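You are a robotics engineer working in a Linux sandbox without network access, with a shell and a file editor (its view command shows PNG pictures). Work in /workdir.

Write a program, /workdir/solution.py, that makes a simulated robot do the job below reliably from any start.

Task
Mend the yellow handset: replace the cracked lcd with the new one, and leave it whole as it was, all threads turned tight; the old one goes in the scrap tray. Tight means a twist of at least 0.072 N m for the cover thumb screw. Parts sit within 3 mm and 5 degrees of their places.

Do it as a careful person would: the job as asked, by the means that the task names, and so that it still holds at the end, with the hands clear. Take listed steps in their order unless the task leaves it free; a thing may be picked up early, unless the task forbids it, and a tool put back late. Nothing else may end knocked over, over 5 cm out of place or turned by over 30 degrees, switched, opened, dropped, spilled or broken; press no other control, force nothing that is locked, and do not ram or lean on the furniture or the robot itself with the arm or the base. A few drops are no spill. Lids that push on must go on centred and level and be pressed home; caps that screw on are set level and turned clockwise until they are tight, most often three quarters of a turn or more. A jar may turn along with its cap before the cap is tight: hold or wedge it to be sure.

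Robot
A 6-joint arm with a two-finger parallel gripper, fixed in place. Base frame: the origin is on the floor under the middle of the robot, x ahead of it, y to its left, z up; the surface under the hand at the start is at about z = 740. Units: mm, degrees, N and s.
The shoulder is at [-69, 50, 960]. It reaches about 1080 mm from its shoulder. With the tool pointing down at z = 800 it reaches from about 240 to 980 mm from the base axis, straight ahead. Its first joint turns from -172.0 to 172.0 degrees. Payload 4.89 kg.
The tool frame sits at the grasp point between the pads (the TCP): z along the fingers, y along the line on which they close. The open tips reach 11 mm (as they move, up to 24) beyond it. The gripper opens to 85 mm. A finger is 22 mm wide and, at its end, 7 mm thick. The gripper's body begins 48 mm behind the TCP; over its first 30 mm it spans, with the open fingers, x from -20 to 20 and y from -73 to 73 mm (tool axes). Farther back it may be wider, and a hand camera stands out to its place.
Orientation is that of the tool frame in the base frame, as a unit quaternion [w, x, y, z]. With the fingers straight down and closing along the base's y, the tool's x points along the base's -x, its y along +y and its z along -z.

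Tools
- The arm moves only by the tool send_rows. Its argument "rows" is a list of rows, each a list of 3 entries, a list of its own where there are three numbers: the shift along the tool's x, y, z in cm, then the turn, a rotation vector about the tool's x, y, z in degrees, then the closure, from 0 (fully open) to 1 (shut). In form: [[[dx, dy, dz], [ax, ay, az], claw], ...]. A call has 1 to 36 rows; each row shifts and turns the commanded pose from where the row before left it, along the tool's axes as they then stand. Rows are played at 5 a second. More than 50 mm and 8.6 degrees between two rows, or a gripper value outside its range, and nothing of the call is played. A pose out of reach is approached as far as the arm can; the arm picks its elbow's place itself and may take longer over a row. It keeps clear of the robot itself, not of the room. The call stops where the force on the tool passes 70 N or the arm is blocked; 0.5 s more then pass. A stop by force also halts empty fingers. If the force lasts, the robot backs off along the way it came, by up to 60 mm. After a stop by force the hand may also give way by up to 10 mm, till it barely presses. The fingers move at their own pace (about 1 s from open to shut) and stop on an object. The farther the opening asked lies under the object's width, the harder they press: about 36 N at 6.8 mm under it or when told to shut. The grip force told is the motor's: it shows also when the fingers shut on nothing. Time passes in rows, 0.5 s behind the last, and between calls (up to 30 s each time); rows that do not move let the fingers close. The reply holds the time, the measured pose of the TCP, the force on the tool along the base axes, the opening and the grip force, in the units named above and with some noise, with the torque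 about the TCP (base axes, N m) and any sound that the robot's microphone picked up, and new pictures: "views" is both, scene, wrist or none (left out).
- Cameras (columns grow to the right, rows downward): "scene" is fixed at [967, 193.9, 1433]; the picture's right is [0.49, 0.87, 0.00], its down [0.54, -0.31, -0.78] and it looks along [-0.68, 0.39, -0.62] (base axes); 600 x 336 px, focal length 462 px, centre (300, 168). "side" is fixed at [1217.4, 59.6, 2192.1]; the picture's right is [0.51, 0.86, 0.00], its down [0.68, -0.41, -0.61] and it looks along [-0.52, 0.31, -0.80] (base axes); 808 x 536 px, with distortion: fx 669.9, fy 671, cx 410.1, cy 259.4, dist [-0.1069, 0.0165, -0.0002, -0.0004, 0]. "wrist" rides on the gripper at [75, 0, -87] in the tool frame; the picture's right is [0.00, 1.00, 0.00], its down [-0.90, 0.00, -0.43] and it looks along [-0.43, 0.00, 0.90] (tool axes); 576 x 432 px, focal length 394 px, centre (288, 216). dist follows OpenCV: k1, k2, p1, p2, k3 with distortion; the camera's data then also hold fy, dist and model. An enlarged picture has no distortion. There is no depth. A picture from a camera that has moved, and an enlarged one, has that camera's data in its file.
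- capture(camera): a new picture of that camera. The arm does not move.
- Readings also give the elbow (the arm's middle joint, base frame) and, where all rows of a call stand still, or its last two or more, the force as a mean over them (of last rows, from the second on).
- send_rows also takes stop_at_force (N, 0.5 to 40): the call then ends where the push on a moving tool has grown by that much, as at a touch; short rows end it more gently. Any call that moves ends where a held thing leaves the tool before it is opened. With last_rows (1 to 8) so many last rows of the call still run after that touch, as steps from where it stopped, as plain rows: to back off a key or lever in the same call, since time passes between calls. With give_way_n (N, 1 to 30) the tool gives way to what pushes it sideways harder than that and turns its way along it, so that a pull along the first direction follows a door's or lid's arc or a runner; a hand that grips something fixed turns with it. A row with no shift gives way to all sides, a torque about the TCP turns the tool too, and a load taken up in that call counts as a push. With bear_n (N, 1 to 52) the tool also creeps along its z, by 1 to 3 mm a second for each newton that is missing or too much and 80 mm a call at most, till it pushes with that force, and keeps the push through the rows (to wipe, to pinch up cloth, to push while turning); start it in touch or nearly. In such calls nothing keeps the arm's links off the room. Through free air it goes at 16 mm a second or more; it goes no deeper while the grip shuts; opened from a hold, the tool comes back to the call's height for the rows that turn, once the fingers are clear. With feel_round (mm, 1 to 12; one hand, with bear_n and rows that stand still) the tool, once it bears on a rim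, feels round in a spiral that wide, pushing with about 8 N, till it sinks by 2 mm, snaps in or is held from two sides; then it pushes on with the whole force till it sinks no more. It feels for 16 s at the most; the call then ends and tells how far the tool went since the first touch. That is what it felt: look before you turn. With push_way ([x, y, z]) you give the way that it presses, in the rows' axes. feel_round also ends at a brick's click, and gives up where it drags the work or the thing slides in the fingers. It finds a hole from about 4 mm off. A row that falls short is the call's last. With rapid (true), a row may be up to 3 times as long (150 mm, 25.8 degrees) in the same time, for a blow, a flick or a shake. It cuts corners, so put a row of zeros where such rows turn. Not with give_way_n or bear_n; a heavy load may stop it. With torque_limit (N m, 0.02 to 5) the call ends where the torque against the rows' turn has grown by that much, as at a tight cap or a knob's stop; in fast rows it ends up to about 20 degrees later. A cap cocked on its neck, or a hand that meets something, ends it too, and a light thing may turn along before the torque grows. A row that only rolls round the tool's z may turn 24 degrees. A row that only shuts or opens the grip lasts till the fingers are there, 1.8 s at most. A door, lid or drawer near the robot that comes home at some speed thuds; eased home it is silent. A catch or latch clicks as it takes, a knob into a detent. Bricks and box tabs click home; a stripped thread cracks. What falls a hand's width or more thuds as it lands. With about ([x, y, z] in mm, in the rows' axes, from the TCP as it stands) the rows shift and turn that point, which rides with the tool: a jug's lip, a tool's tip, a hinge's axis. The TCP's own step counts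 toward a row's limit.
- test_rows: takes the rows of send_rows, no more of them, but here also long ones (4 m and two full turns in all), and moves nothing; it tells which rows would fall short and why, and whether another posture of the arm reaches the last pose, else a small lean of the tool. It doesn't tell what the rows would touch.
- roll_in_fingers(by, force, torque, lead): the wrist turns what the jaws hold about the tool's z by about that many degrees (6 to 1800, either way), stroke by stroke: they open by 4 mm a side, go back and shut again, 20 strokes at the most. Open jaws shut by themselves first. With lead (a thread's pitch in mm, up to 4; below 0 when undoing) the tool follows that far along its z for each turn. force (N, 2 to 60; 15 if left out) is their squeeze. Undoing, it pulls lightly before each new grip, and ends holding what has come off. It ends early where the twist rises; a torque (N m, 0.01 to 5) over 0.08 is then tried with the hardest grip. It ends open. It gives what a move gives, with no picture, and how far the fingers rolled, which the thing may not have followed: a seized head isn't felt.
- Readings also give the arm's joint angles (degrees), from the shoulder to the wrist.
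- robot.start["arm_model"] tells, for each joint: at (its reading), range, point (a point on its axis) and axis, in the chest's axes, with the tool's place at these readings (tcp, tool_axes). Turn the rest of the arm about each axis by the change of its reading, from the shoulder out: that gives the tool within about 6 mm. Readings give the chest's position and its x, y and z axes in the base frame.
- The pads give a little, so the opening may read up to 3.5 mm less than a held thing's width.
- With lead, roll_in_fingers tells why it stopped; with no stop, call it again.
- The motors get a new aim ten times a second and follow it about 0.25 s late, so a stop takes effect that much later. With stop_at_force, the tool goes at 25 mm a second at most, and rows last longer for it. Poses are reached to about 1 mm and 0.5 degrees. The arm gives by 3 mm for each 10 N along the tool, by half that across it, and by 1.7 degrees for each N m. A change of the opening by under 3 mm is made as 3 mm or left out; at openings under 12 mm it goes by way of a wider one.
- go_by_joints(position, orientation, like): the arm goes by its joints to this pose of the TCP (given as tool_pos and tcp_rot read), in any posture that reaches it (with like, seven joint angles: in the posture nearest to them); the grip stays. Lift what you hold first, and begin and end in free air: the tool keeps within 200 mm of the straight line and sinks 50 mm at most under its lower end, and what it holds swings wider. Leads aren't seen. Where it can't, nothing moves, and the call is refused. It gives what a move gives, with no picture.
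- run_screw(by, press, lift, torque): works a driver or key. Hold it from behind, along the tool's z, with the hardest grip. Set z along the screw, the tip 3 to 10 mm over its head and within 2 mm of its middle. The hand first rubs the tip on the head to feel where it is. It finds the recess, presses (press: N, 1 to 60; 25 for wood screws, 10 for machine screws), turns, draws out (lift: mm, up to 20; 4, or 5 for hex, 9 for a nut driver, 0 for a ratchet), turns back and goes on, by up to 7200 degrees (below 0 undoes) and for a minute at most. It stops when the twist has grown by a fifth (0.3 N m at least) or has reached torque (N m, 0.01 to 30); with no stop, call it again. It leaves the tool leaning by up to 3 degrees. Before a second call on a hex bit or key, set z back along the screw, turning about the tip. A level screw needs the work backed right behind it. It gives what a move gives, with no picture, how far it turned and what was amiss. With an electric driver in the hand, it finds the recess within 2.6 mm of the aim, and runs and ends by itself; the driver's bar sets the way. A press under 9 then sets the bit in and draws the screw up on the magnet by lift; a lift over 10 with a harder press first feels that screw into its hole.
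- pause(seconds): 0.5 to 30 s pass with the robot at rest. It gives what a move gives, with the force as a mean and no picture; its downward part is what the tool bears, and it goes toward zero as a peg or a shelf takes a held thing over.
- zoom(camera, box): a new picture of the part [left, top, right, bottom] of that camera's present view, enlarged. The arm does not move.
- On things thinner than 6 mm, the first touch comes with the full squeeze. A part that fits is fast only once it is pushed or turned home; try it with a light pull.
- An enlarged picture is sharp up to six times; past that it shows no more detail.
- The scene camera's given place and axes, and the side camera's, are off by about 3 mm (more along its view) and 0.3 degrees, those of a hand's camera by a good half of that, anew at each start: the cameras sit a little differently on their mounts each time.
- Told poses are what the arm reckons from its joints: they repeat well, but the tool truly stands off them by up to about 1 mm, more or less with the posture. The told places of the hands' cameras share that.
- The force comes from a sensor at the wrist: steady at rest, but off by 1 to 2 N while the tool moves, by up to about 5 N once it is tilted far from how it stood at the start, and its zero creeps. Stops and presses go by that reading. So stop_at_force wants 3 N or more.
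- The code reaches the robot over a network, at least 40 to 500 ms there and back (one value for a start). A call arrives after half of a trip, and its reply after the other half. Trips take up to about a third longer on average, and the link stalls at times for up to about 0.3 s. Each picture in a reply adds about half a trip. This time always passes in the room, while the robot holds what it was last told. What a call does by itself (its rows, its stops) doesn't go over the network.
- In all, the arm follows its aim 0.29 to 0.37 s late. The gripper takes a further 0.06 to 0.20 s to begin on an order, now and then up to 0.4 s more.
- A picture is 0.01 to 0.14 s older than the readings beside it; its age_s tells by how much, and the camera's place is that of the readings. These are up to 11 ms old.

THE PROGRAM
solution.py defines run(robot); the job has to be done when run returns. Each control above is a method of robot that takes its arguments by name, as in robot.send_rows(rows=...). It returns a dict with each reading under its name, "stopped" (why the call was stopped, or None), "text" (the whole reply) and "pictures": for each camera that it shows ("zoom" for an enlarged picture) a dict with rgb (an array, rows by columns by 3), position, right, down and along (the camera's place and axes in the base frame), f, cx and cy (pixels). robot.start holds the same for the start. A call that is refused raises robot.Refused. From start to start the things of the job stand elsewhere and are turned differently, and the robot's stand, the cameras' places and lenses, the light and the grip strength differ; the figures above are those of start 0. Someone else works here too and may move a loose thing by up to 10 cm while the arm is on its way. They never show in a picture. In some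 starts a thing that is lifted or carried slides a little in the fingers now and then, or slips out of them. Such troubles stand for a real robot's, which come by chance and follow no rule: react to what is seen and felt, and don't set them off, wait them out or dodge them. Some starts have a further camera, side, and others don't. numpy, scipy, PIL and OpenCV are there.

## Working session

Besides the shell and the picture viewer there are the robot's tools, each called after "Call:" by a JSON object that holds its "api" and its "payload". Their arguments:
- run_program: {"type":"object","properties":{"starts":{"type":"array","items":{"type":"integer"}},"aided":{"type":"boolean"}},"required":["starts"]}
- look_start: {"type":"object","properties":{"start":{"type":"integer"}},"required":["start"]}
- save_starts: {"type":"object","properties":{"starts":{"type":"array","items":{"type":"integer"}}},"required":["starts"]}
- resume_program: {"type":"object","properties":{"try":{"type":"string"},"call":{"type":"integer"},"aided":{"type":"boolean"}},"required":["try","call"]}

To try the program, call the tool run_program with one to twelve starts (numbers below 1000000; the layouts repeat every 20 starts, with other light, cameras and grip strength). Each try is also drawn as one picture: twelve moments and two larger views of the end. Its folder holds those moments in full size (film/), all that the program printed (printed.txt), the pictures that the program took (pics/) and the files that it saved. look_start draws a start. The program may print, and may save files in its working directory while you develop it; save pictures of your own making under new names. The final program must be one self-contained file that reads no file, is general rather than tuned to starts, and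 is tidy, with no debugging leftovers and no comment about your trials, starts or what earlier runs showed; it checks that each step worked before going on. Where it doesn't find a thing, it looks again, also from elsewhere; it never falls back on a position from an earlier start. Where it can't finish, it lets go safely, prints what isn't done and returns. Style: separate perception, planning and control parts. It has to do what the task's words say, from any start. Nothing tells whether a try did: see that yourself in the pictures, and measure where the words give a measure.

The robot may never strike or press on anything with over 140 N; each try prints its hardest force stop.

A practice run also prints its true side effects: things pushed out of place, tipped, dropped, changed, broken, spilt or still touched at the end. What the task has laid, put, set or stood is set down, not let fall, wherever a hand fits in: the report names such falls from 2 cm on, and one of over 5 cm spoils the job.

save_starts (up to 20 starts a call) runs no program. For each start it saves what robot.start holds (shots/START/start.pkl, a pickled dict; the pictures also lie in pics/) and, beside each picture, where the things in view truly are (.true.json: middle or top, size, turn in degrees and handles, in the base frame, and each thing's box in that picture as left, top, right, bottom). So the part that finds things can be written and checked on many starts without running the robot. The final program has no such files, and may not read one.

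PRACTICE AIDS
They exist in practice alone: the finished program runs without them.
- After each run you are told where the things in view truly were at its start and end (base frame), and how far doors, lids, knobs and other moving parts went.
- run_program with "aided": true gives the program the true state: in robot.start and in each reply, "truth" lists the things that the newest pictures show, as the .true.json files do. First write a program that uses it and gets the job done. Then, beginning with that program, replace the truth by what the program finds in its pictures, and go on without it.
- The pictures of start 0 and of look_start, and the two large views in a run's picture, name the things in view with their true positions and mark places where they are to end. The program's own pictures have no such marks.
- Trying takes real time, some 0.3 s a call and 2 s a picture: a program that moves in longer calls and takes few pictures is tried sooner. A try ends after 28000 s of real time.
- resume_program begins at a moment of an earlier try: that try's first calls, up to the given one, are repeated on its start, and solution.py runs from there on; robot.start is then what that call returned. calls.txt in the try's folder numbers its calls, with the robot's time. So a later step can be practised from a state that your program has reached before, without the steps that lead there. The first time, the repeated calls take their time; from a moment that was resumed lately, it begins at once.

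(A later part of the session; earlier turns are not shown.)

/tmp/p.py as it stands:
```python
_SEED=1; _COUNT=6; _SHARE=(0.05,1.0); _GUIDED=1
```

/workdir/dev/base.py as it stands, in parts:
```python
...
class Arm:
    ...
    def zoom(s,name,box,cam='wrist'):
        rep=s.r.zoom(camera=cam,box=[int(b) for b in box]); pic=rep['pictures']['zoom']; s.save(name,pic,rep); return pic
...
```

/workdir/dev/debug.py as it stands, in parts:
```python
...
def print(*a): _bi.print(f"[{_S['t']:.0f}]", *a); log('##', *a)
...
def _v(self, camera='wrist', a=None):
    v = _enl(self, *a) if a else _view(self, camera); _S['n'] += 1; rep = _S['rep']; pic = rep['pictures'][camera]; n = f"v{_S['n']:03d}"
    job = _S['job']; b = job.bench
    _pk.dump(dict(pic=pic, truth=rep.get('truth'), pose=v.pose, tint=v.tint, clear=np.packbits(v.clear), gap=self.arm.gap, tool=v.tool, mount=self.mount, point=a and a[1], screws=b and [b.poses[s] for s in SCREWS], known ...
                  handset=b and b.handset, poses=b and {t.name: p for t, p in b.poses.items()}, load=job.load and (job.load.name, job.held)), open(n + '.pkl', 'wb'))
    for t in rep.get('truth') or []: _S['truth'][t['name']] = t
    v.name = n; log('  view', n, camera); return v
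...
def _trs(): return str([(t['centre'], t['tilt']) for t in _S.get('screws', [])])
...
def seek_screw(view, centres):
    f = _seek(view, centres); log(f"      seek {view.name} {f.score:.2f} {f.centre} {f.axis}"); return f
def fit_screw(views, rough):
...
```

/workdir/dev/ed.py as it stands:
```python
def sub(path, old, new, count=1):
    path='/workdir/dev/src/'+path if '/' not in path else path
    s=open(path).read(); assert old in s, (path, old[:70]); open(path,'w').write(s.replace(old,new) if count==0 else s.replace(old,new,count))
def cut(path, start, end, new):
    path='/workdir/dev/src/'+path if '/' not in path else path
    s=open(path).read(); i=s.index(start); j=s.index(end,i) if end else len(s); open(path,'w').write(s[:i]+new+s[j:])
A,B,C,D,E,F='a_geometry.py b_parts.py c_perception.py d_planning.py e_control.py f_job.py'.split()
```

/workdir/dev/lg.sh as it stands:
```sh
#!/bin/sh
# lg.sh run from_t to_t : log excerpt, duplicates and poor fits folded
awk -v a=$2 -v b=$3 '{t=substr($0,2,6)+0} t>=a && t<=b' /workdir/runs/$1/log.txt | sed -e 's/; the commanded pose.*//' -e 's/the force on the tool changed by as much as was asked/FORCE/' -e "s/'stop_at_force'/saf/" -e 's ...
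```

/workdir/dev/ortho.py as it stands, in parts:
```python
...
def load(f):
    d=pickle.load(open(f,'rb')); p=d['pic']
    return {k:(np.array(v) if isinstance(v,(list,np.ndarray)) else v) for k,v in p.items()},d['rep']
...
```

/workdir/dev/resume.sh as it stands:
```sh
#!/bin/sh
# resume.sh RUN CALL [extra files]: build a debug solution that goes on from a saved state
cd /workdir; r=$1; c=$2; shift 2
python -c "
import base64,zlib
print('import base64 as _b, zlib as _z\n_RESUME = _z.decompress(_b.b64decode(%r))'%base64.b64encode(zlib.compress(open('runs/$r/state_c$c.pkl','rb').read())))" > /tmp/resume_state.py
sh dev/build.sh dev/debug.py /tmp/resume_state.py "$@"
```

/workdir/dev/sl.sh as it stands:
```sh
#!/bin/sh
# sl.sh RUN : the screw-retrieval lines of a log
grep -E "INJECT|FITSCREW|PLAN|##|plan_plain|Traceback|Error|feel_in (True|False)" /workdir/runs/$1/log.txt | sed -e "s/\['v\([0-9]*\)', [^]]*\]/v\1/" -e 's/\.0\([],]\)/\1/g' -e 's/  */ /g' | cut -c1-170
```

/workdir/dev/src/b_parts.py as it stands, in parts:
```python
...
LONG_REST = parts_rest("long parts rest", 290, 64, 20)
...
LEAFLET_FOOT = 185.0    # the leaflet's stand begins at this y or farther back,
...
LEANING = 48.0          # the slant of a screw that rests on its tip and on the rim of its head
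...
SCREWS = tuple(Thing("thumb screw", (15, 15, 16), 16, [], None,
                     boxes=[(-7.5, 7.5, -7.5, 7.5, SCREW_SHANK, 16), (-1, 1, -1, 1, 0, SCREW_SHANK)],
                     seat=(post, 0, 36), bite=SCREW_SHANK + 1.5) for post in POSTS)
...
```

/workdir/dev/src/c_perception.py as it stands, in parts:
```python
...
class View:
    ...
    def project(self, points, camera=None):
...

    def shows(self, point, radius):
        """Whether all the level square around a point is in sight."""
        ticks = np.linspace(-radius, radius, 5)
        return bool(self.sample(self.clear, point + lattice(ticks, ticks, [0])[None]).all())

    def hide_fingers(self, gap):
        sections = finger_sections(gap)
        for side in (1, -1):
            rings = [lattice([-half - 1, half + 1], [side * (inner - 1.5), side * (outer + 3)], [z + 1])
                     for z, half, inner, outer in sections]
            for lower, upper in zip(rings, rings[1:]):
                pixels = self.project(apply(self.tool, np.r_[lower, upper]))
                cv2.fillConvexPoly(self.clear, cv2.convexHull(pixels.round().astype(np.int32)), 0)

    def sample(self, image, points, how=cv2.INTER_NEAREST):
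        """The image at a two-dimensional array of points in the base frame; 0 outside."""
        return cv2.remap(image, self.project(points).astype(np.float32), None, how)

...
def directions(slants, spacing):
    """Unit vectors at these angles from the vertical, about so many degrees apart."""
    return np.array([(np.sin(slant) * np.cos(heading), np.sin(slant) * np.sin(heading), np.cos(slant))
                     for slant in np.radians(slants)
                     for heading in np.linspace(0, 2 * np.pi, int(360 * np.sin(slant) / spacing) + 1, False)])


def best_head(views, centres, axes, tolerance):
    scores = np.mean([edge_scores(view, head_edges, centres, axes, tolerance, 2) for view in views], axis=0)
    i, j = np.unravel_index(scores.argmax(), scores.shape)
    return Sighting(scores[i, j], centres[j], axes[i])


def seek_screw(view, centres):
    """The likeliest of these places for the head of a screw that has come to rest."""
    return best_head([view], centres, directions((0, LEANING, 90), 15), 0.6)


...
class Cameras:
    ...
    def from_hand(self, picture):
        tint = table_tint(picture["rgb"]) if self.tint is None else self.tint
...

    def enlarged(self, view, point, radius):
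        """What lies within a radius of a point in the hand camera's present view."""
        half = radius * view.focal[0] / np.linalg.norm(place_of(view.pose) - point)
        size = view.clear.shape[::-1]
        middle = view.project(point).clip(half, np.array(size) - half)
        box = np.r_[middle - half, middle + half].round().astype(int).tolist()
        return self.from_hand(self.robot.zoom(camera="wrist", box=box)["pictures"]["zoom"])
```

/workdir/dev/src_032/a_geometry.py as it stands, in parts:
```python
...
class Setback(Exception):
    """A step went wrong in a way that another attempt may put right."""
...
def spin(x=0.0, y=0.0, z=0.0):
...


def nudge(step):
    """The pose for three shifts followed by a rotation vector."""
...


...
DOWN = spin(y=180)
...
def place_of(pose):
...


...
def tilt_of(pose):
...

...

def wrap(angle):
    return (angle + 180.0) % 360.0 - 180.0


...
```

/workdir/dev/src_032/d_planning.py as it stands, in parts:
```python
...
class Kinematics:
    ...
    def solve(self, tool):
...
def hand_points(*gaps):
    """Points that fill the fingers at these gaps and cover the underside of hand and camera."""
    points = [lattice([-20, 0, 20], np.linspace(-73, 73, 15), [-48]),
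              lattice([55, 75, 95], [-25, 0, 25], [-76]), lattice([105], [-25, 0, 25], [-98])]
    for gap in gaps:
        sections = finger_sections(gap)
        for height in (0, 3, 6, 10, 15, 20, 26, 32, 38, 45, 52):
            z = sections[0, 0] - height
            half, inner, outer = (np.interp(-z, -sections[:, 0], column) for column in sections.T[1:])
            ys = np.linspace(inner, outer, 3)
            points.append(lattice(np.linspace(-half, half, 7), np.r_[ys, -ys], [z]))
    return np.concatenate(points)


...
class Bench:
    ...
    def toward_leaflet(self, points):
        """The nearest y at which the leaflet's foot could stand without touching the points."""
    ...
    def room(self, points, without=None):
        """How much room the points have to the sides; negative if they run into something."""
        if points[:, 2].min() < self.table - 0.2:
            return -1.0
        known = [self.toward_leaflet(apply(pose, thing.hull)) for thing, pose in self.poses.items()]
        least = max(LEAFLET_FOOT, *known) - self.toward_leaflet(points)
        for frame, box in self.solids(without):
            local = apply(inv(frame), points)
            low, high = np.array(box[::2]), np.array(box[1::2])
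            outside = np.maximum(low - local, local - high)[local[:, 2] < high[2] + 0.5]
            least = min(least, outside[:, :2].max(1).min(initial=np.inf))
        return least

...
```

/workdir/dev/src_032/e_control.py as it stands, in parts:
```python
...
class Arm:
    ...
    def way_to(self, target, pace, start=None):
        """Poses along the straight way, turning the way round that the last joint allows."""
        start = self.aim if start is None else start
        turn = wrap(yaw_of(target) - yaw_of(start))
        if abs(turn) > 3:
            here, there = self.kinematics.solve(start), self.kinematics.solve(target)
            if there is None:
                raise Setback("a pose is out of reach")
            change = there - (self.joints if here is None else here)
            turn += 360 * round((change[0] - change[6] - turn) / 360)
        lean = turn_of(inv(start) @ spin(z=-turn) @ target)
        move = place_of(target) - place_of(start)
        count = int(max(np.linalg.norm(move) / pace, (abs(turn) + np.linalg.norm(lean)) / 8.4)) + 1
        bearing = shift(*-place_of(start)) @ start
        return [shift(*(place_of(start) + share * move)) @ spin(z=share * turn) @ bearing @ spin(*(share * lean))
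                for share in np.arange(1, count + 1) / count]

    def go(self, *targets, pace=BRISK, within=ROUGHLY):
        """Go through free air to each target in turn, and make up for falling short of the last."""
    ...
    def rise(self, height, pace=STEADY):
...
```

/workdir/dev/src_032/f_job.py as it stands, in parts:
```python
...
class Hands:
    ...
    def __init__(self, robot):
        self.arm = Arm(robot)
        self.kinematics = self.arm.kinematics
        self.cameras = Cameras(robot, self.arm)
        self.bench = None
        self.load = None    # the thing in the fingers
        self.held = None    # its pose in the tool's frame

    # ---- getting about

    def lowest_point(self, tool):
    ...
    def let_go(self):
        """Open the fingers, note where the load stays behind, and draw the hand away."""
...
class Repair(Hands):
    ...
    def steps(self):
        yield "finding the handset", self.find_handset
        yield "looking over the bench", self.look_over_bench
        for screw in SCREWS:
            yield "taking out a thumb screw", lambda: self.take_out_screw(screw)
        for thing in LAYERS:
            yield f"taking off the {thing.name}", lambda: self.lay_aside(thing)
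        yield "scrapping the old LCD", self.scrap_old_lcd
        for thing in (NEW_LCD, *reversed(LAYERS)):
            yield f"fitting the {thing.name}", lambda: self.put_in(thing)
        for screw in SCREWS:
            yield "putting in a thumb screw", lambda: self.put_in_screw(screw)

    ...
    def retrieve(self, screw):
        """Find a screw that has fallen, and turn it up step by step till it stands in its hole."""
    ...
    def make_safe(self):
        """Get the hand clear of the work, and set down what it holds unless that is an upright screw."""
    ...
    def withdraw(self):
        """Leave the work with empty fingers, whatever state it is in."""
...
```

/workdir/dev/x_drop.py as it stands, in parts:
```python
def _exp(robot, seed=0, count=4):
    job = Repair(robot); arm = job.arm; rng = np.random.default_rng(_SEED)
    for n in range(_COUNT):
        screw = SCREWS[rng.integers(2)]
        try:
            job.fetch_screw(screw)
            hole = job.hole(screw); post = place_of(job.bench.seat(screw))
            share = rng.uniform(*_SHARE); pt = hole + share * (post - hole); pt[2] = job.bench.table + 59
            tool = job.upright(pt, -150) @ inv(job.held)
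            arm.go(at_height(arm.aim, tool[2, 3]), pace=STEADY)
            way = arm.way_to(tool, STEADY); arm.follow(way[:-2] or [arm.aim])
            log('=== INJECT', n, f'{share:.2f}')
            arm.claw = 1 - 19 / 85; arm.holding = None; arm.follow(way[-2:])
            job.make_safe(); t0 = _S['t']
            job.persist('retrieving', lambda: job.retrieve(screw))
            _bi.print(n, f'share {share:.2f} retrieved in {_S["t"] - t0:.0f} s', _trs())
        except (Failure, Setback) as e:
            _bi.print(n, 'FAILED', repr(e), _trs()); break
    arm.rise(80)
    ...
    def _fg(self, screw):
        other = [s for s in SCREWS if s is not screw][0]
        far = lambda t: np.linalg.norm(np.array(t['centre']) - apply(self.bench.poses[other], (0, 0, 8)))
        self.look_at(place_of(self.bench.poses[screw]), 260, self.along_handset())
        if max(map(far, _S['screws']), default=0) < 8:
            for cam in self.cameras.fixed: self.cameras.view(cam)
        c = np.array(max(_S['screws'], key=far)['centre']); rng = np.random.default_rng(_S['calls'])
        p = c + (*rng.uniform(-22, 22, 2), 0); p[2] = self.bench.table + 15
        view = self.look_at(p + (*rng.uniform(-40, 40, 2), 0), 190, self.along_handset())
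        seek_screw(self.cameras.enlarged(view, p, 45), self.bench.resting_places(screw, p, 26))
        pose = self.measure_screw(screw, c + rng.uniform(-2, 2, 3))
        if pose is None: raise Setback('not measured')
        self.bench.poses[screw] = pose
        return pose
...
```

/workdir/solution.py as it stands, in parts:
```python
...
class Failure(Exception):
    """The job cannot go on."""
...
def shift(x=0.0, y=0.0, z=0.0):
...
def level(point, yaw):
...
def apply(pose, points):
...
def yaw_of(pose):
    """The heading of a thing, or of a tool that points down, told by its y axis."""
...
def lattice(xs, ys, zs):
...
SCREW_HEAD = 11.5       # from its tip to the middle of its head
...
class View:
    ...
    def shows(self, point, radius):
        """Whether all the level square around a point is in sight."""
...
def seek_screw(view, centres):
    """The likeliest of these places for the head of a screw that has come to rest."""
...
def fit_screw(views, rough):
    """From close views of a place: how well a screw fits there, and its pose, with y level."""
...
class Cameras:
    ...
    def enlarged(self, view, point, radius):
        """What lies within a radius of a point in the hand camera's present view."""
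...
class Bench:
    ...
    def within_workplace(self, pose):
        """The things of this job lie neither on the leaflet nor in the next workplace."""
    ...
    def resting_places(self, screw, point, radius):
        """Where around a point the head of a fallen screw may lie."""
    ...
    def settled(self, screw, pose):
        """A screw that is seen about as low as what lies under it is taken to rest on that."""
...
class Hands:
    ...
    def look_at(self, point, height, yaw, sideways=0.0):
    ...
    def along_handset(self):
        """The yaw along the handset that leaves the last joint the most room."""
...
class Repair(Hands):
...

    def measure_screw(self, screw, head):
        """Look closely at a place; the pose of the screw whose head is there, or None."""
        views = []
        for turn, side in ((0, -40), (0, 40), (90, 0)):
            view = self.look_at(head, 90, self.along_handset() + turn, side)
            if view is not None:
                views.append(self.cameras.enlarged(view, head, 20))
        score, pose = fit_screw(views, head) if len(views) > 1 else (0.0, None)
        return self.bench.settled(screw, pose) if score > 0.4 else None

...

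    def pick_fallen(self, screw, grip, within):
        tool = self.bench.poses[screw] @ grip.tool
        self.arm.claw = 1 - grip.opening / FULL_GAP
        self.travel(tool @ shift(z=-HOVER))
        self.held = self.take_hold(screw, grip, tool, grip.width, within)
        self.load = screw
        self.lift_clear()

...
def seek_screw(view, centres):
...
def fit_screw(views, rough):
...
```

```bash
cd /workdir; python - <<'E'
exec(open('/workdir/dev/ed.py').read())
cut(F,'    def measure_screw(','    def pick_fallen(','''    def sight_screws(self, screw, radius, yaw):
        """Go over the bench piece by piece, outward from where a screw was last known to be,
        and yield the places where its head seems to be."""
        bench = self.bench
        last = level((*apply(bench.poses[screw], (0, 0, SCREW_HEAD))[:2], bench.table + 15), yaw_of(bench.handset))
        ticks = np.arange(-radius, radius + 1, 50)
        pieces = [point for point in apply(last, sorted(lattice(ticks, ticks, [0]), key=np.linalg.norm))
                  if bench.within_workplace(shift(*point))]
        while pieces:
            view = self.look_at(pieces[0], 190, yaw)
            shown = [i for i, point in enumerate(pieces) if view is not None and view.shows(point, 33)]
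            sightings = []
            for i in shown:
                places = bench.resting_places(screw, pieces[i], 26)
                sightings.append(seek_screw(self.cameras.enlarged(view, pieces[i], 45), places))
                if sightings[-1].score > 0.66:
                    break
            pieces = [point for i, point in enumerate(pieces) if i and i not in shown[:len(sightings)]]
            yield from (found.centre for found in sorted(sightings, key=lambda found: -found.score) if found.score > 0.52)

    def measure_screw(self, screw, head):
        """Look closely at a place; the pose of the screw whose head is there, or None."""
        views = []
        for turn, side in ((0, -40), (0, 40), (90, 0)):
            view = self.look_at(head, 90, self.along_handset() + turn, side)
            if view is not None:
                views.append(self.cameras.enlarged(view, head, 20))
        score, pose = fit_screw(views, head) if len(views) > 1 else (0.0, None)
        return self.bench.settled(screw, pose) if score > 0.61 else None

    def find_screw(self, screw):
        for radius, turn in ((100, 0), (200, 90), (400, 0), (400, -90)):
            for head in self.sight_screws(screw, radius, self.along_handset() + turn):
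                pose = self.measure_screw(screw, head)
                if pose is not None:
                    self.bench.poses[screw] = pose
                    return pose
        raise Failure("a thumb screw has fallen and is not to be found")

''')
E
echo "_SEED=3; _COUNT=5; _SHARE=(0.05,1.0)" > /tmp/p.py; ls runs/026_start43/state_c*; sh dev/resume.sh 026_start43 119 /tmp/p.py dev/x_drop.py; python -m pyflakes solution.py 2>&1 | head
```

```text
runs/026_start43/state_c0.pkl
runs/026_start43/state_c119.pkl
runs/026_start43/state_c13.pkl
runs/026_start43/state_c136.pkl
runs/026_start43/state_c153.pkl
runs/026_start43/state_c171.pkl
runs/026_start43/state_c197.pkl
runs/026_start43/state_c219.pkl
runs/026_start43/state_c23.pkl
runs/026_start43/state_c240.pkl
runs/026_start43/state_c261.pkl
runs/026_start43/state_c282.pkl
runs/026_start43/state_c347.pkl
runs/026_start43/state_c360.pkl
runs/026_start43/state_c362.pkl
runs/026_start43/state_c73.pkl
2069 solution.py
python3.13: No module named pyflakes
```

Call:
{"api": "resume_program", "payload": {"try": "026_start43", "call": 119, "aided": true}}

```text
start 43: the program crashed; ended at 807 s after 264 calls; force stops 0; side effects: none; picture: runs/033_start43/film.png
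truly, at the start (base frame, mm): new lcd middle [23.0, 630.0, 742.0], turned -123.0 degrees; handset chassis middle [103.0, 753.0, 768.0], turned -45.0 degrees; handset back cover middle [103.0, 753.0, 778.0], turned -45.0 degrees; handset front cover middle [103.0, 753.0, 770.0], turned -45.0 degrees; cover thumb screw middle [63.0, 793.0, 784.0], turned -45.0 degrees; cover thumb screw middle [140.0, 716.0, 784.0], turned -45.0 degrees; scrap top [325.0, 693.0, 744.0], turned -45.0 degrees
truly, at the end (base frame, mm): new lcd middle [23.0, 630.0, 742.0], turned -123.0 degrees; handset chassis middle [103.0, 753.0, 768.0], turned -45.0 degrees; handset back cover middle [102.0, 753.0, 778.0], turned -45.0 degrees; handset front cover middle [103.0, 753.0, 770.0], turned -45.0 degrees; cover thumb screw middle [200.0, 908.0, 748.0], turned -136.0 degrees; cover thumb screw middle [196.0, 822.0, 753.0], turned 31.0 degrees; scrap top [325.0, 693.0, 744.0], turned -45.0 degrees; screw stand middle [184.0, 834.0, 746.0], turned -45.0 degrees; leaflet middle [417.0, 876.0, 873.0], turned -37.0 degrees; parts rest middle [25.0, 958.0, 746.0], turned -45.0 degrees; scrap tray middle [325.0, 693.0, 752.0], turned -45.0 degrees; parts rest middle [226.0, 608.0, 746.0], turned -45.0 degrees
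0 share 0.27 retrieved in 201 s [([172.0, 847.0, 753.0], 0), ([196.0, 822.0, 753.0], 0)]
[774] While retrieving: the arm does not get to where it is sent.
[780] While retrieving: the arm does not get to where it is sent.
[786] While retrieving: the arm does not get to where it is sent.
[792] While retrieving: the arm does not get to where it is sent.
[797] While retrieving: the arm does not get to where it is sent.
[803] While retrieving: the arm does not get to where it is sent.
1 FAILED Failure('it went wrong again and again') [([200.0, 908.0, 748.0], 180), ([196.0, 822.0, 753.0], 0)]
Traceback (most recent call last):
  File "solution.py", line 2026, in run
    try: _run(_Robot(robot))
         ~~~~^^^^^^^^^^^^^^^
  File "solution.py", line 2050, in _exp
    arm.rise(80)
    ~~~~~~~~^^^^
  File "solution.py", line 1182, in rise
    self.go(raised(self.aim, height), pace=pace)
    ~~~~~~~^^^^^^^^^^^^^^^^^^^^^^^^^^^^^^^^^^^^^
  File "solution.py", line 1179, in go
    raise Setback("the arm does not get to where it is sent")
<run_path>.Setback: the arm does not get to where it is sent
```

```bash
cd /workdir; sh dev/sl.sh 033_start43 | head -40; grep -n "seek" runs/033_start43/log.txt | awk '{print $(NF-7), $(NF-6)}' | tr '\n' ';' | cut -c1-1500; echo; sh dev/lg.sh 033_start43 740 781 | tail -40
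```

```text
[ 331.4 c133] === INJECT 0 0.27
[ 362.2 c152] FITSCREW v024 0.86 [177.02 787.32 749.32] slant 180 heading -180 truth [([172, 847, 753], 0), ([177, 787, 748], 180)]
[ 362.2 c152] PLAN pick lean 36 place lean 34 [118.49 622.92 753.1 ] slant 110 heading 20
[ 421.8 c178] FITSCREW v034 0.81 [116.72 618.12 747.82] slant 90 heading 20 truth [([172, 847, 753], 0), ([116, 618, 748], 90)]
[ 421.8 c178] PLAN pick lean 20 place lean 20 [117.18 622.44 746.71] slant 50 heading 20
[ 474.8 c204] FITSCREW v044 0.75 [116.4 622.84 746.59] slant 46 heading 24 truth [([172, 847, 753], 0), ([116, 623, 746], 49)]
[ 474.8 c204] PLAN pick lean 20 place lean 26 [196.52 822.36 755.35] slant 0 heading 20
[ 511.9 c213] < feel_in True 
[ 536.6 c231] FITSCREW v054 0.83 [196.11 822.82 753.96] slant 4 heading -98 truth [([172, 847, 753], 0), ([196, 822, 753], 0)]
[ 578.8 c245] === INJECT 1 0.81
[ 625.7 c279] FITSCREW v081 0.48 [ 81.89 779.86 782.17] slant 76 heading 51 truth [([200, 908, 748], 180), ([196, 822, 753], 0)]
[ 645.2 c288] FITSCREW v087 0.40 [ 46.7 795.55 765.57] slant 120 heading 137 truth [([200, 908, 748], 180), ([196, 822, 753], 0)]
[ 665.3 c297] FITSCREW v093 0.45 [ 67.09 836.19 745.91] slant 68 heading 51 truth [([200, 908, 748], 180), ([196, 822, 753], 0)]
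[ 685.7 c306] FITSCREW v099 0.37 [183.21 720.34 744.51] slant 68 heading 51 truth [([200, 908, 748], 180), ([196, 822, 753], 0)]
[ 756.1 c350] FITSCREW v136 0.85 [200.18 907.81 748.92] slant 178 heading -0 truth [([200, 908, 748], 180), ([196, 822, 753], 0)]
[ 756.1 c350] PLAN pick lean 37 place lean 34 [ 16.6 724.62 752.92] slant 108 heading 20
[ 774.2 c354] ## While retrieving: the arm does not get to where it is sent.
[ 780.0 c359] ## While retrieving: the arm does not get to where it is sent.
[ 785.8 c364] ## While retrieving: the arm does not get to where it is sent.
[ 791.5 c369] ## While retrieving: the arm does not get to where it is sent.
[ 797.3 c374] ## While retrieving: the arm does not get to where it is sent.
[ 802.9 c379] ## While retrieving: the arm does not get to where it is sent.
[ 806.9 c383] Traceback (most recent call last):
v022 0.79;0.70 [121.41;v042 0.79;v052 0.79;[ 81.8;[ 71.13;[ 41.49;0.37 [102.97;0.50 [122.15;20.28 790.38;[ 76.77;0.38 [101.67;0.35 [141.91;[ 20.32;0.39 [153.83;0.53 [178.05;[ 8.28;[ 99.32;0.45 [105.94;0.44 [186.53;v105 0.33;v106 0.40;47.65 936.79;0.48 [188.51;[-63.93 833.4;[ 64.94;[ 84.76;[ 48.35;0.32 [213.3;76.15 781.27;66.18 833.58;71.21 776.31;[151.02 839.36;93.13 775.64;18.16 785.43;[ 76.06;0.43 [103.09;v125 0.40;0.42 [-20.15;[161.6 862.71;v128 0.45;[-54.04 840.48;v130 0.26;v131 0.42;0.46 [109.5;0.39 [;v134 0.72;

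[ 748.1 c345] p=[229.7 883.6 836.8] e=[-0.2 0.5 -0. ] -0.1 r35 j6=-154.4 F=[-0.5, 0.5, 0.0] Tz=0.01 gap=85.1 ff=0.1 
[ 749.1 c346] view v137 wrist
[ 749.1 c347] view v138 zoom
[ 755.1 c348] p=[194.7 904.9 836.5] e=[-0.3 0.2 -0.3] 0.1 r24 j6=28.0 F=[0.2, 0.8, -0.3] Tz=0.0 gap=85.1 ff=0.1 
[ 756.1 c349] view v139 wrist
[ 756.1 c350] view v140 zoom
[ 756.1 c350] FITSCREW ['v136', 'v138', 'v140'] 0.85 [200.18 907.81 748.92] slant 178 heading -0 truth [([200.0, 908.0, 748.0], 180), ([196.0, 822.0, 753.0], 0)]
[ 756.1 c350] < measure_screw [199.9 907.81 756.07] y-0.00 t0.0,-2.0 
[ 756.1 c350] < find_screw [199.9 907.81 756.07] y-0.00 t0.0,-2.0 
[ 756.1 c350] > plan_spot thumb screw [ 0. 0. 33.07] y0.00 t0.0,0.0 [199.9 907.81 756.07] y-0.00 t0.0,-2.0
[ 756.1 c350] < plan_spot [ 9.45 722.02 739.82] y-44.92 t0.0,0.0 
[ 756.1 c350] PLAN pick lean 37 place lean 34 [ 16.6 724.62 752.92] slant 108 heading 20
[ 756.1 c350] > pick_fallen thumb screw Grip([ -8.68 0. -10.99] y-0.00 t0.0,38.0 w15 o26)
[ 770.6 c351] p=[195.9 902. 834.2] e=[-22. 13.4 42.9] 84.6 r18 j6=33.0 F=[-0.4, 0.8, 0.3] Tz=0.01 gap=25.6 ff=0.0 out of reach, approached as far as the arm can: row 3 (row 3: joint 3 at its
[ 771.6 c352] p=[196.2 900.3 832.8] e=[-21.7 11.7 41.5] 81.6 r15 j6=35.5 F=[-0.4, 0.8, -0.3] Tz=0.0 gap=25.6 ff=0.0 out of reach, approached as far as the arm can: row 1 (row 1: joint 3 at i
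[ 772.6 c353] p=[197.1 898.4 830.4] e=[-20.8 9.8 39.1] 78.7 r14 j6=38.1 F=[-0.7, 0.3, 0.0] Tz=0.01 gap=25.6 ff=0.0 out of reach, approached as far as the arm can: row 1 (row 1: joint 3 at it
[ 774.2 c354] p=[198. 895.4 827.5] e=[-19.9 6.8 36.2] 73.0 r14 j6=43.1 F=[-0.3, 0.7, 0.0] Tz=0.02 gap=25.6 ff=0.0 out of reach, approached as far as the arm can: row 2 (row 2: joint 3 at its
[ 774.2 c354] ## While retrieving: the arm does not get to where it is sent.
[ 774.2 c354] === STATE c354 step 4
[ 774.2 c354] > make_safe
[ 774.2 c354] > let_go
[ 775.4 c355] p=[198.2 895.4 827.6] e=[0.2 0. 0.1] 0.1 r1 j6=43.1 F=[-0.3, 0.7, 0.4] Tz=0.02 gap=36.9 ff=0.0 
[ 776.8 c356] p=[199.2 893.7 847.2] e=[ -1.9 -2.7 -10.1] 0.1 r3 j6=43.0 F=[-0.6, 1.1, -0.7] Tz=0.02 gap=36.9 ff=0.0 out of reach, approached as far as the arm can: row 3 (row 3: joint 3 at i
[ 778.0 c357] p=[199.8 893.5 851.8] e=[-1.3 -2.9 -5.5] 0.1 r2 j6=43.0 F=[0.2, 0.3, -0.3] Tz=0.0 gap=36.9 ff=0.0 out of reach, approached as far as the arm can: row 2 (row 2: joint 3 at its e
[ 779.0 c358] p=[200.8 893.3 853.8] e=[-0.3 -3.1 -3.5] 0.1 r1 j6=42.9 F=[-0.6, 0.9, 0.0] Tz=0.03 gap=36.9 ff=0.0 out of reach, approached as far as the arm can: row 1 (row 1: joint 3 at its 
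[ 780.0 c359] p=[200.8 893. 854.9] e=[-0.3 -3.4 -2.4] 0.1 r1 j6=42.9 F=[-0.7, 0.3, 0.1] Tz=0.01 gap=36.9 ff=0.1 out of reach, approached as far as the arm can: row 1 (row 1: joint 3 at its e
[ 780.0 c359] ## While retrieving: the arm does not get to where it is sent.
[ 780.0 c359] === STATE c359 step 4
[ 780.0 c359] > make_safe
[ 780.0 c359] > let_go
```

View /workdir/runs/033_start43/film.png

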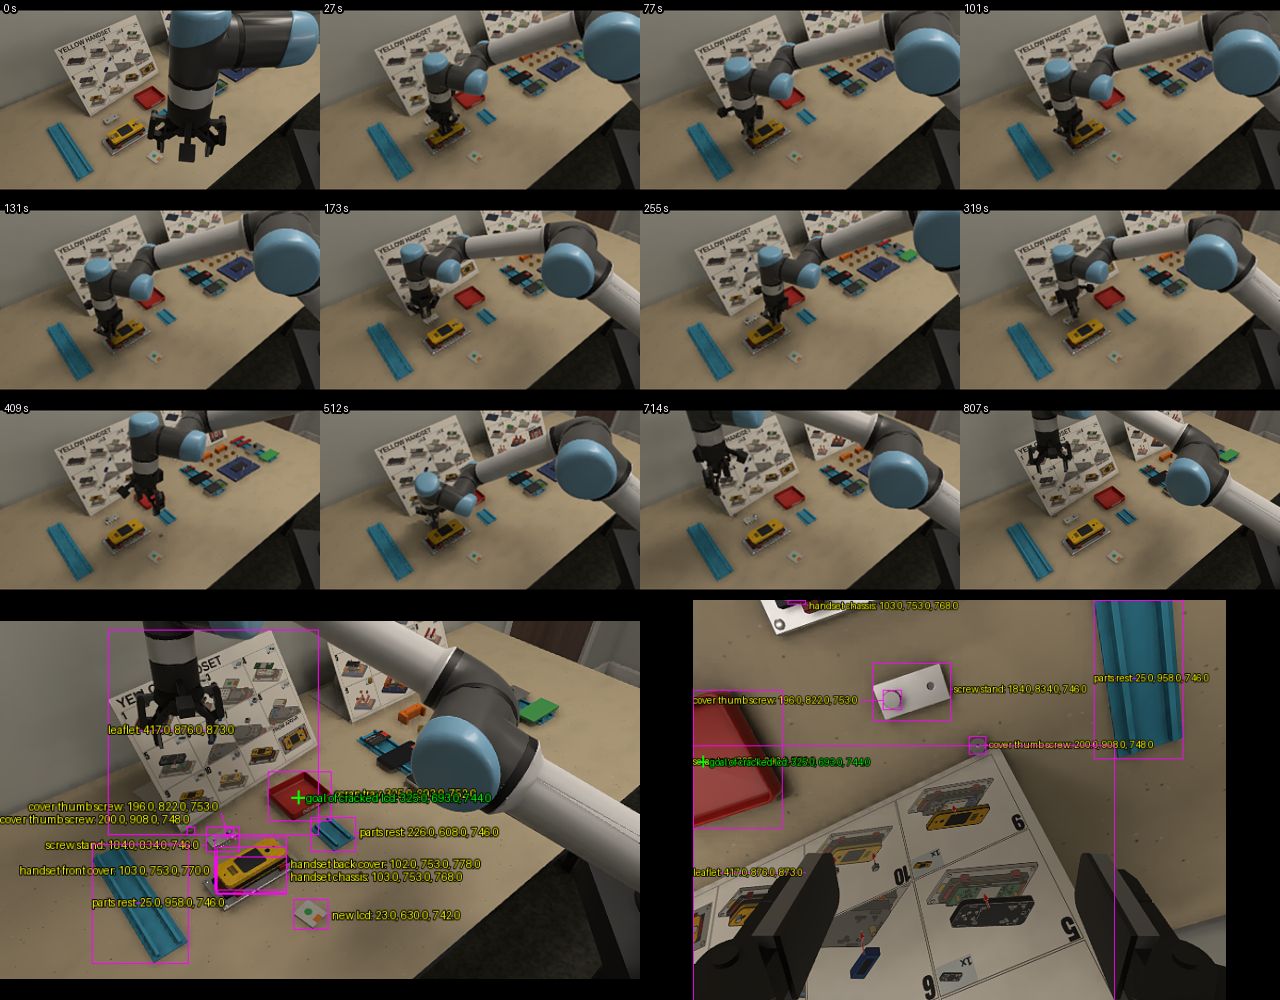

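```bash
cd /workdir; python - <<'E'
exec(open('/workdir/dev/ed.py').read())
cut(E,'''        start = self.aim if start is None else start
''','    def go(','''        start = self.aim if start is None else start
        (lean, yaw), (last_lean, last_yaw) = lean_and_yaw(start), lean_and_yaw(target)
        turn = wrap(last_yaw - yaw)
        if abs(turn) > 3:
            here, there = self.kinematics.solve(start), self.kinematics.solve(target)
            if there is None:
                raise Setback("a pose is out of reach")
            change = there - (self.joints if here is None else here)
            turn += 360 * round((change[0] - change[6] - turn) / 360)
        first = np.r_[place_of(start), lean]
        step = np.r_[place_of(target), last_lean] - first
        count = int(max(np.linalg.norm(step[:3]) / pace, (abs(turn) + np.linalg.norm(step[3:])) / 8.4)) + 1
        return [nudge(first + share * step) @ spin(z=yaw + share * turn) @ DOWN
                for share in np.arange(1, count + 1) / count]

''')
sub(A,'''def wrap(angle):''','''def lean_and_yaw(tool):
    """A tool's bearing as a turn about the vertical from DOWN, followed by a lean about a level axis."""
    x, y, _ = tool[:3, 2]
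    lean = np.array([y, -x, 0.0]) * tilt_of(tool) / (np.hypot(x, y) + 1e-12)
    return lean, yaw_of(spin(*-lean) @ tool)


def wrap(angle):''')
sub(F,'''            self.load = None
        self.let_go()

    def persist''','''            self.load = None
        with suppress(Setback):
            self.let_go()

    def persist''')
E
python - <<'E'
exec(open('/workdir/dev/pt.py').read())
rng=np.random.default_rng(0); w=0
for i in range(2000):
    T=level(rng.normal(0,100,3),rng.uniform(-180,180))@spin(*rng.normal(0,rng.choice([0,1e-4,.01,1,15]),2),0)@DOWN
    l,y=lean_and_yaw(T); w=max(w,np.abs(nudge(np.r_[place_of(T),l])@spin(z=y)@DOWN-T).max())
print(w)
E
sh dev/resume.sh 033_start43 354 2>&1 | tail -1; grep STATE runs/033_start43/log.txt
```

```text
6.671073144628805e-10
2037 solution.py
[ 332.6 c134] === STATE c134 step 4
[ 580.0 c246] === STATE c246 step 4
[ 774.2 c354] === STATE c354 step 4
[ 780.0 c359] === STATE c359 step 4
[ 785.8 c364] === STATE c364 step 4
[ 791.5 c369] === STATE c369 step 4
[ 797.3 c374] === STATE c374 step 4
```

```bash
cd /workdir; python - <<'E'
exec(open('/workdir/dev/ed.py').read())
sub('/workdir/dev/x_drop.py','''    for n in range(_COUNT):
''','''    for screw in SCREWS:
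        if screw not in job.stowed:
            try:
                job.make_safe(); job.persist('retrieving', lambda: job.retrieve(screw)); _bi.print('retrieved first', _trs())
            except (Failure, Setback) as e:
                _bi.print('FAILED', repr(e), _trs()); return job.withdraw()
    for n in range(_COUNT):
''')
sub('/workdir/dev/x_drop.py','    arm.rise(80)\n','    job.withdraw()\n')
E
echo "_SEED=4; _COUNT=4; _SHARE=(0.05,1.0)" > /tmp/p.py; sh dev/resume.sh 033_start43 246 /tmp/p.py dev/x_drop.py
```

```text
2083 solution.py
```

Call:
{"api": "resume_program", "payload": {"try": "033_start43", "call": 246, "aided": true}}

```text
start 43: the program ran to its end; ended at 2001 s after 651 calls; force stops 0; side effects: none; picture: runs/034_start43/film.png
truly, at the start (base frame, mm): new lcd middle [23.0, 630.0, 742.0], turned -123.0 degrees; handset chassis middle [103.0, 753.0, 768.0], turned -45.0 degrees; handset back cover middle [103.0, 753.0, 778.0], turned -45.0 degrees; handset front cover middle [103.0, 753.0, 770.0], turned -45.0 degrees; cover thumb screw middle [63.0, 793.0, 784.0], turned -45.0 degrees; cover thumb screw middle [140.0, 716.0, 784.0], turned -45.0 degrees; scrap top [325.0, 693.0, 744.0], turned -45.0 degrees
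truly, at the end (base frame, mm): new lcd middle [23.0, 630.0, 742.0], turned -123.0 degrees; handset chassis middle [102.0, 753.0, 768.0], turned -45.0 degrees; handset back cover middle [102.0, 753.0, 778.0], turned -45.0 degrees; handset front cover middle [103.0, 753.0, 770.0], turned -45.0 degrees; cover thumb screw middle [172.0, 847.0, 753.0], turned 143.0 degrees; cover thumb screw middle [196.0, 823.0, 753.0], turned 136.0 degrees; scrap top [325.0, 693.0, 744.0], turned -45.0 degrees; screw stand middle [184.0, 835.0, 746.0], turned -45.0 degrees; parts rest middle [25.0, 958.0, 746.0], turned -45.0 degrees; leaflet middle [421.0, 881.0, 873.0], turned -39.0 degrees; scrap tray middle [325.0, 693.0, 752.0], turned -45.0 degrees; parts rest middle [226.0, 608.0, 746.0], turned -45.0 degrees
retrieved first [([172.0, 846.0, 753.0], 0), ([196.0, 822.0, 753.0], 0)]
0 share 0.54 retrieved in 109 s [([172.0, 846.0, 753.0], 0), ([196.0, 822.0, 753.0], 0)]
1 share 0.98 retrieved in 268 s [([172.0, 846.0, 753.0], 0), ([196.0, 822.0, 753.0], 0)]
2 share 0.63 retrieved in 226 s [([172.0, 846.0, 753.0], 0), ([196.0, 823.0, 753.0], 0)]
3 share 0.41 retrieved in 238 s [([172.0, 847.0, 753.0], 0), ([196.0, 823.0, 753.0], 0)]
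```

```bash
cd /workdir; sh dev/sl.sh 034_start43; grep -c "out of reach" runs/034_start43/log.txt; grep "FORCE\|changed by as much" runs/034_start43/log.txt | wc -l
```

```text
[ 624.4 c279] FITSCREW v081 0.47 [ 81.08 779.35 782.13] slant 82 heading 48 truth [([200, 908, 748], 180), ([196, 822, 753], 0)]
[ 645.0 c288] FITSCREW v087 0.39 [ 46.39 795.84 766.77] slant 120 heading 134 truth [([200, 908, 748], 180), ([196, 822, 753], 0)]
[ 664.7 c297] FITSCREW v093 0.37 [181.83 720.02 746.54] slant 72 heading 53 truth [([200, 908, 748], 180), ([196, 822, 753], 0)]
[ 685.7 c306] FITSCREW v099 0.45 [ 66.61 835.37 745.94] slant 72 heading 53 truth [([200, 908, 748], 180), ([196, 822, 753], 0)]
[ 767.9 c350] FITSCREW v136 0.85 [200.18 907.81 748.72] slant 178 heading -0 truth [([200, 908, 748], 180), ([196, 822, 753], 0)]
[ 767.9 c350] PLAN pick lean 37 place lean 34 [ 16.6 724.62 752.92] slant 108 heading 20
[ 829.4 c376] FITSCREW v146 0.80 [ 12.79 723.74 748.42] slant 90 heading 22 truth [([13, 724, 748], 90), ([196, 822, 753], 0)]
[ 829.4 c376] PLAN pick lean 20 place lean 20 [ 9.56 724.11 746.71] slant 50 heading 20
[ 890.6 c403] FITSCREW v156 0.71 [ 9.2 724.8 746.88] slant 48 heading 20 truth [([9, 725, 746], 49), ([196, 822, 753], 0)]
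[ 890.6 c403] PLAN pick lean 20 place lean 28 [172.51 846.48 755.36] slant 0 heading 20
[ 930.7 c412] < feel_in True 
[ 955.8 c430] FITSCREW v166 0.76 [172.61 846.9 753.16] slant 2 heading -120 truth [([172, 846, 753], 0), ([196, 822, 753], 0)]
[ 998.5 c444] === INJECT 0 0.54
[1032.9 c466] FITSCREW v181 0.84 [180.65 792.52 748.12] slant 2 heading -120 truth [([172, 846, 753], 0), ([180, 792, 748], 0)]
[1032.9 c466] PLAN pick lean 4 place lean 2 [196.78 822.72 755.37] slant 0 heading 40
[1072.6 c477] < feel_in False 
[1087.0 c481] < feel_in True 
[1111.4 c499] FITSCREW v191 0.82 [196.46 822.58 753.37] slant 0 heading -0 truth [([172, 846, 753], 0), ([196, 822, 753], 0)]
[1152.4 c513] === INJECT 1 0.98
[1184.1 c532] FITSCREW v203 0.38 [151.87 698.86 752.23] slant 100 heading -134 truth [([172, 846, 753], 0), ([140, 715, 790], 48)]
[1216.6 c552] FITSCREW v219 0.37 [ 68.48 813.02 760.49] slant 78 heading 49 truth [([172, 846, 753], 0), ([140, 715, 790], 48)]
[1245.3 c568] FITSCREW v231 0.47 [188.16 599.79 746.42] slant 90 heading 137 truth [([172, 846, 753], 0), ([140, 715, 790], 48)]
[1273.1 c584] FITSCREW v243 0.42 [264.38 702.27 755.17] slant 120 heading 137 truth [([172, 846, 753], 0), ([140, 715, 790], 48)]
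[1294.1 c593] FITSCREW v249 0.38 [297.62 743.7 748.71] slant 68 heading -46 truth [([172, 846, 753], 0), ([140, 715, 790], 48)]
[1318.3 c605] FITSCREW v257 0.39 [226.15 651.27 753.77] slant 50 heading -52 truth [([172, 846, 753], 0), ([140, 715, 790], 48)]
[1357.0 c623] FITSCREW v270 0.77 [140.19 715.74 790.08] slant 48 heading -133 truth [([172, 846, 753], 0), ([140, 715, 790], 48)]
[1357.0 c623] PLAN pick lean 20 place lean 28 [196.45 822.2 755.38] slant 0 heading -0
[1400.2 c633] < feel_in True 
[1424.6 c651] FITSCREW v280 0.83 [196.08 821.73 752.99] slant 4 heading -65 truth [([172, 846, 753], 0), ([196, 822, 753], 0)]
[1469.2 c665] === INJECT 2 0.63
[1504.8 c687] FITSCREW v295 0.82 [197.89 778.82 749.12] slant 180 heading -180 truth [([172, 846, 753], 0), ([198, 779, 748], 180)]
[1504.8 c687] PLAN pick lean 36 place lean 34 [112.73 627.75 753.1 ] slant 110 heading 80
[1569.3 c713] FITSCREW v305 0.82 [112.04 623.59 747.7 ] slant 88 heading 82 truth [([172, 846, 753], 0), ([112, 624, 748], 90)]
[1569.3 c713] PLAN pick lean 20 place lean 18 [112.49 626.38 746.71] slant 50 heading 80
[1630.9 c739] FITSCREW v315 0.78 [112.01 626.11 747.28] slant 48 heading 80 truth [([172, 846, 753], 0), ([112, 626, 746], 49)]
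[1630.9 c739] PLAN pick lean 20 place lean 28 [196.5 822.62 755.39] slant 0 heading 80
[1673.3 c748] < feel_in True 
[1699.6 c766] FITSCREW v325 0.83 [196.64 822.74 753.19] slant 2 heading 180 truth [([172, 846, 753], 0), ([196, 823, 753], 0)]
[1742.7 c780] === INJECT 3 0.41
[1774.5 c799] FITSCREW v337 0.86 [129.81 832.83 749.12] slant 178 heading -0 truth [([130, 833, 748], 180), ([196, 823, 753], 0)]
[1774.5 c799] PLAN pick lean 36 place lean 34 [ 16.6 724.62 752.92] slant 108 heading 20
[1855.3 c840] FITSCREW v362 0.76 [ 10.55 728.22 748.22] slant 90 heading 24 truth [([11, 728, 747], 90), ([196, 823, 753], 0)]
[1855.3 c840] PLAN pick lean 20 place lean 20 [ 9.56 724.11 746.71] slant 50 heading 20
[1918.5 c867] FITSCREW v372 0.72 [ 9.22 724.29 747.08] slant 48 heading 20 truth [([9, 724, 746], 49), ([196, 823, 753], 0)]
[1918.5 c867] PLAN pick lean 20 place lean 28 [172.36 846.67 755.41] slant 0 heading 20
[1960.0 c876] < feel_in True 
[1984.9 c894] FITSCREW v382 0.84 [172.04 847.3 754.21] slant 4 heading -98 truth [([172, 847, 753], 0), ([196, 823, 753], 0)]
0
11
```

```bash
cd /workdir; cat > /tmp/lf.py <<'E'
import pickle,glob,sys,numpy as np
for r in sys.argv[1:]:
    last={}
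    for f in sorted(glob.glob(f'/workdir/runs/{r}/v[0-9]*.pkl')):
        d=pickle.load(open(f,'rb'))
        for t in d['truth'] or []:
            if t['name'] in('leaflet','screw stand','scrap tray'):
                k=t['name']; c=(tuple(t['centre']),t.get('yaw'))
                if k not in last or np.linalg.norm(np.array(c[0])-last[k][0])>1.9: print(r,f[-8:-4],k,c,t.get('size') if k not in last else ''); last[k]=c
E
python /tmp/lf.py 026_start43 033_start43 034_start43
```

```text
026_start43 v002 screw stand ((184.0, 834.0, 746.0), -45.0) [60.0, 30.0, 12.0]
026_start43 v002 scrap tray ((325.0, 693.0, 752.0), -45.0) [110.0, 100.0, 24.0]
026_start43 v002 leaflet ((417.0, 876.0, 873.0), -37.0) [420.0, 193.0, 265.0]
033_start43 v017 screw stand ((184.0, 834.0, 746.0), -45.0) [60.0, 30.0, 12.0]
033_start43 v017 scrap tray ((325.0, 693.0, 752.0), -45.0) [110.0, 100.0, 24.0]
033_start43 v017 leaflet ((417.0, 876.0, 873.0), -37.0) [420.0, 193.0, 265.0]
034_start43 v061 screw stand ((184.0, 834.0, 746.0), -45.0) [60.0, 30.0, 12.0]
034_start43 v061 scrap tray ((325.0, 693.0, 752.0), -45.0) [110.0, 100.0, 24.0]
034_start43 v061 leaflet ((417.0, 876.0, 873.0), -37.0) [420.0, 193.0, 265.0]
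034_start43 v141 leaflet ((421.0, 881.0, 873.0), -39.0) 
```

```bash
cd /workdir; sh dev/lg.sh 034_start43 767 800 | cut -c1-150 | head -30; ls runs/034_start43/film | head -20
```

```text
[ 767.9 c349] view v139 wrist
[ 767.9 c350] view v140 zoom
[ 767.9 c350] FITSCREW ['v136', 'v138', 'v140'] 0.85 [200.18 907.81 748.72] slant 178 heading -0 truth [([200.0, 908.0, 748.0], 180), ([196.0, 822.0, 
[ 767.9 c350] < measure_screw [199.9 907.81 756.07] y-0.00 t0.0,-2.0 
[ 767.9 c350] < find_screw [199.9 907.81 756.07] y-0.00 t0.0,-2.0 
[ 767.9 c350] > plan_spot thumb screw [ 0. 0. 33.07] y0.00 t0.0,0.0 [199.9 907.81 756.07] y-0.00 t0.0,-2.0
[ 767.9 c350] < plan_spot [ 9.45 722.02 739.82] y-44.92 t0.0,0.0 
[ 767.9 c350] PLAN pick lean 37 place lean 34 [ 16.6 724.62 752.92] slant 108 heading 20
[ 767.9 c350] > pick_fallen thumb screw Grip([ -8.68 0. -10.99] y-0.00 t0.0,38.0 w15 o26)
[ 784.3 c351] p=[217.6 888.3 791.4] e=[-0.3 -0.3 0.1] 0.1 r18 j6=111.2 F=[1.5, -1.2, -1.8] Tz=0.04 gap=25.6 ff=0.0 
[ 785.5 c352] p=[211.5 895.8 779. ] e=[0.1 0.2 0.5] 0.2 r2 j6=111.8 F=[0.2, -2.3, 1.0] Tz=0.0 gap=25.6 ff=0.1 
[ 788.3 c353] p=[205.6 901.8 767.7] e=[-0.1 0.2 0.5] 0.3 r10 {saf: 4} j6=112.5 F=[0.9, -2.8, -0.8] Tz=-0.03 gap=25.6 ff=0.0 
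[ 789.7 c354] p=[205.5 901.7 766.4] e=[-0.2 0. -0.8] 0.3 r1 j6=112.5 F=[0.8, -1.7, -2.0] Tz=0.0 gap=14.8 ff=36.7 
[ 789.7 c354] > lift_clear
[ 795.1 c355] p=[205.5 901.8 788.6] e=[-0.2 0.1 0.1] 0.3 r23 {saf: 4.5} j6=112.5 F=[0.8, -1.3, -2.4] Tz=-0.02 gap=14.8 ff=36.5 
[ 795.1 c355] > set_down [ 9.45 722.02 755.4 ] y20.00 t0.0,-72.0
[ 799.7 c356] p=[ 3. 720.3 787.8] e=[ 0.1 0.7 -0.5] 0.0 r19 j6=71.1 F=[1.2, 1.3, -1.4] Tz=-0.08 gap=14.8 ff=37.2 
[ 799.7 c356] > check_load
[ 799.7 c356] < held [ 0.49 0. 13.23] y-0.00 t0.0,-38.0
00_294s.png
01_349s.png
02_417s.png
03_528s.png
04_623s.png
05_738s.png
06_872s.png
07_1021s.png
08_1198s.png
09_1482s.png
10_1735s.png
11_2001s.png
```

```bash
cd /workdir; python - <<'E'
exec(open('/workdir/dev/ed.py').read())
sub(D,'''        known = [self.toward_leaflet(apply(pose, thing.hull)) for thing, pose in self.poses.items()]
        least = max(LEAFLET_FOOT, *known) - self.toward_leaflet(points)
''','''        before_leaflet = [apply(pose, thing.hull) for thing, pose in self.poses.items() if thing is not LONG_REST]
        least = max(LEAFLET_FOOT, *map(self.toward_leaflet, before_leaflet)) - self.toward_leaflet(points)
''')
sub(D,'''    """Points that fill the fingers at these gaps and cover the underside of hand and camera."""
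    points = [lattice([-20, 0, 20], np.linspace(-73, 73, 15), [-48]),
''','''    """Points that fill the fingers at these gaps and outline hand, wrist and camera."""
    points = [lattice([-20, 0, 20], np.linspace(-73, 73, 15), [-48]), lattice([-45, 45], [-45, 45], [-120, -250]),
''')
cut(C,'    def shows(','    def hide_fingers','''    def shows(self, points, margin):
        """Whether all the points are in sight, with a level margin around them."""
        corners = lattice([-margin, margin], [-margin, margin], [0])
        return bool(self.sample(self.clear, points + corners[:, None]).all())

''')
cut(C,'    def enlarged(',None,'''    def enlarged(self, view, points, margin):
        """The part of the hand camera's present view that has the points in it, with a margin."""
        half = margin * view.focal[0] / np.linalg.norm(place_of(view.pose) - points.mean(0))
        pixels = view.project(points).clip(half, np.array(view.clear.shape[::-1]) - half)
        box = np.r_[pixels.min(0) - half, pixels.max(0) + half].round().astype(int).tolist()
        return self.from_hand(self.robot.zoom(camera="wrist", box=box)["pictures"]["zoom"])


''')
sub(C,'''    return best_head([view], centres, directions((0, LEANING, 90), 15), 0.6)
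''','''    axes, storeys = directions((0, LEANING, 90), 15), (centres[:, 2] - centres[:, 2].min()) // 14
    sightings = (best_head([view], centres[storeys == storey], axes, 0.6) for storey in set(storeys))
    return max(sightings, key=lambda sighting: sighting.score)
''')
cut(F,'''        bench = self.bench
        last = level(''','    def measure_screw','''        bench = self.bench
        last = level(apply(bench.poses[screw], (0, 0, SCREW_HEAD)), yaw_of(bench.handset))
        ticks = np.arange(-radius, radius + 1, 50)
        pieces = [bench.resting_places(screw, point, 26)
                  for point in apply(last, sorted(lattice(ticks, ticks, [0]), key=np.linalg.norm))
                  if bench.within_workplace(shift(*point))]
        while pieces:
            view = self.look_at(pieces[0].mean(0), 190, yaw)
            shown = [i for i, places in enumerate(pieces) if view is not None and view.shows(places, 7)]
            sightings = []
            for i in shown:
                sightings.append(seek_screw(self.cameras.enlarged(view, pieces[i], 12), pieces[i]))
                if sightings[-1].score > 0.66:
                    break
            pieces = [places for i, places in enumerate(pieces) if i and i not in shown[:len(sightings)]]
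            sightings.sort(key=lambda sighting: -sighting.score)
            yield from (sighting.centre for sighting in sightings if sighting.score > 0.53)

''')
sub(F,"self.cameras.enlarged(view, head, 20)","self.cameras.enlarged(view, head[None], 20)")
sub('/workdir/dev/debug.py',"point=a and a[1],","point=a and a[1].mean(0), places=a and a[1],")
sub('/workdir/dev/debug.py','''f"      seek {view.name} {f.score:.2f} {f.centre} {f.axis}"''','''f"      seek {view.name} {f.score:.2f} {f.centre} {f.axis}" + (" NEAR" if any(np.linalg.norm((centres - t['centre'])[:, :2], axis=1).min() < 1 for t in _S.get('screws', [])) else "")''')
sub('/workdir/dev/x_drop.py',"self.cameras.enlarged(view, p, 45), self.bench.resting_places(screw, p, 26))","self.cameras.enlarged(view, self.bench.resting_places(screw, p, 26), 12), self.bench.resting_places(screw, p, 26))")
sub('/workdir/dev/sl.sh','INJECT|','INJECT|NEAR|')
E
tail -5 dev/src/c_perception.py; echo "_SEED=5; _COUNT=5; _SHARE=(0.6,1.0)" > /tmp/p.py; sh dev/resume.sh 033_start43 246 /tmp/p.py dev/x_drop.py
```

```text
        pixels = view.project(points).clip(half, np.array(view.clear.shape[::-1]) - half)
        box = np.r_[pixels.min(0) - half, pixels.max(0) + half].round().astype(int).tolist()
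        return self.from_hand(self.robot.zoom(camera="wrist", box=box)["pictures"]["zoom"])


2085 solution.py
```

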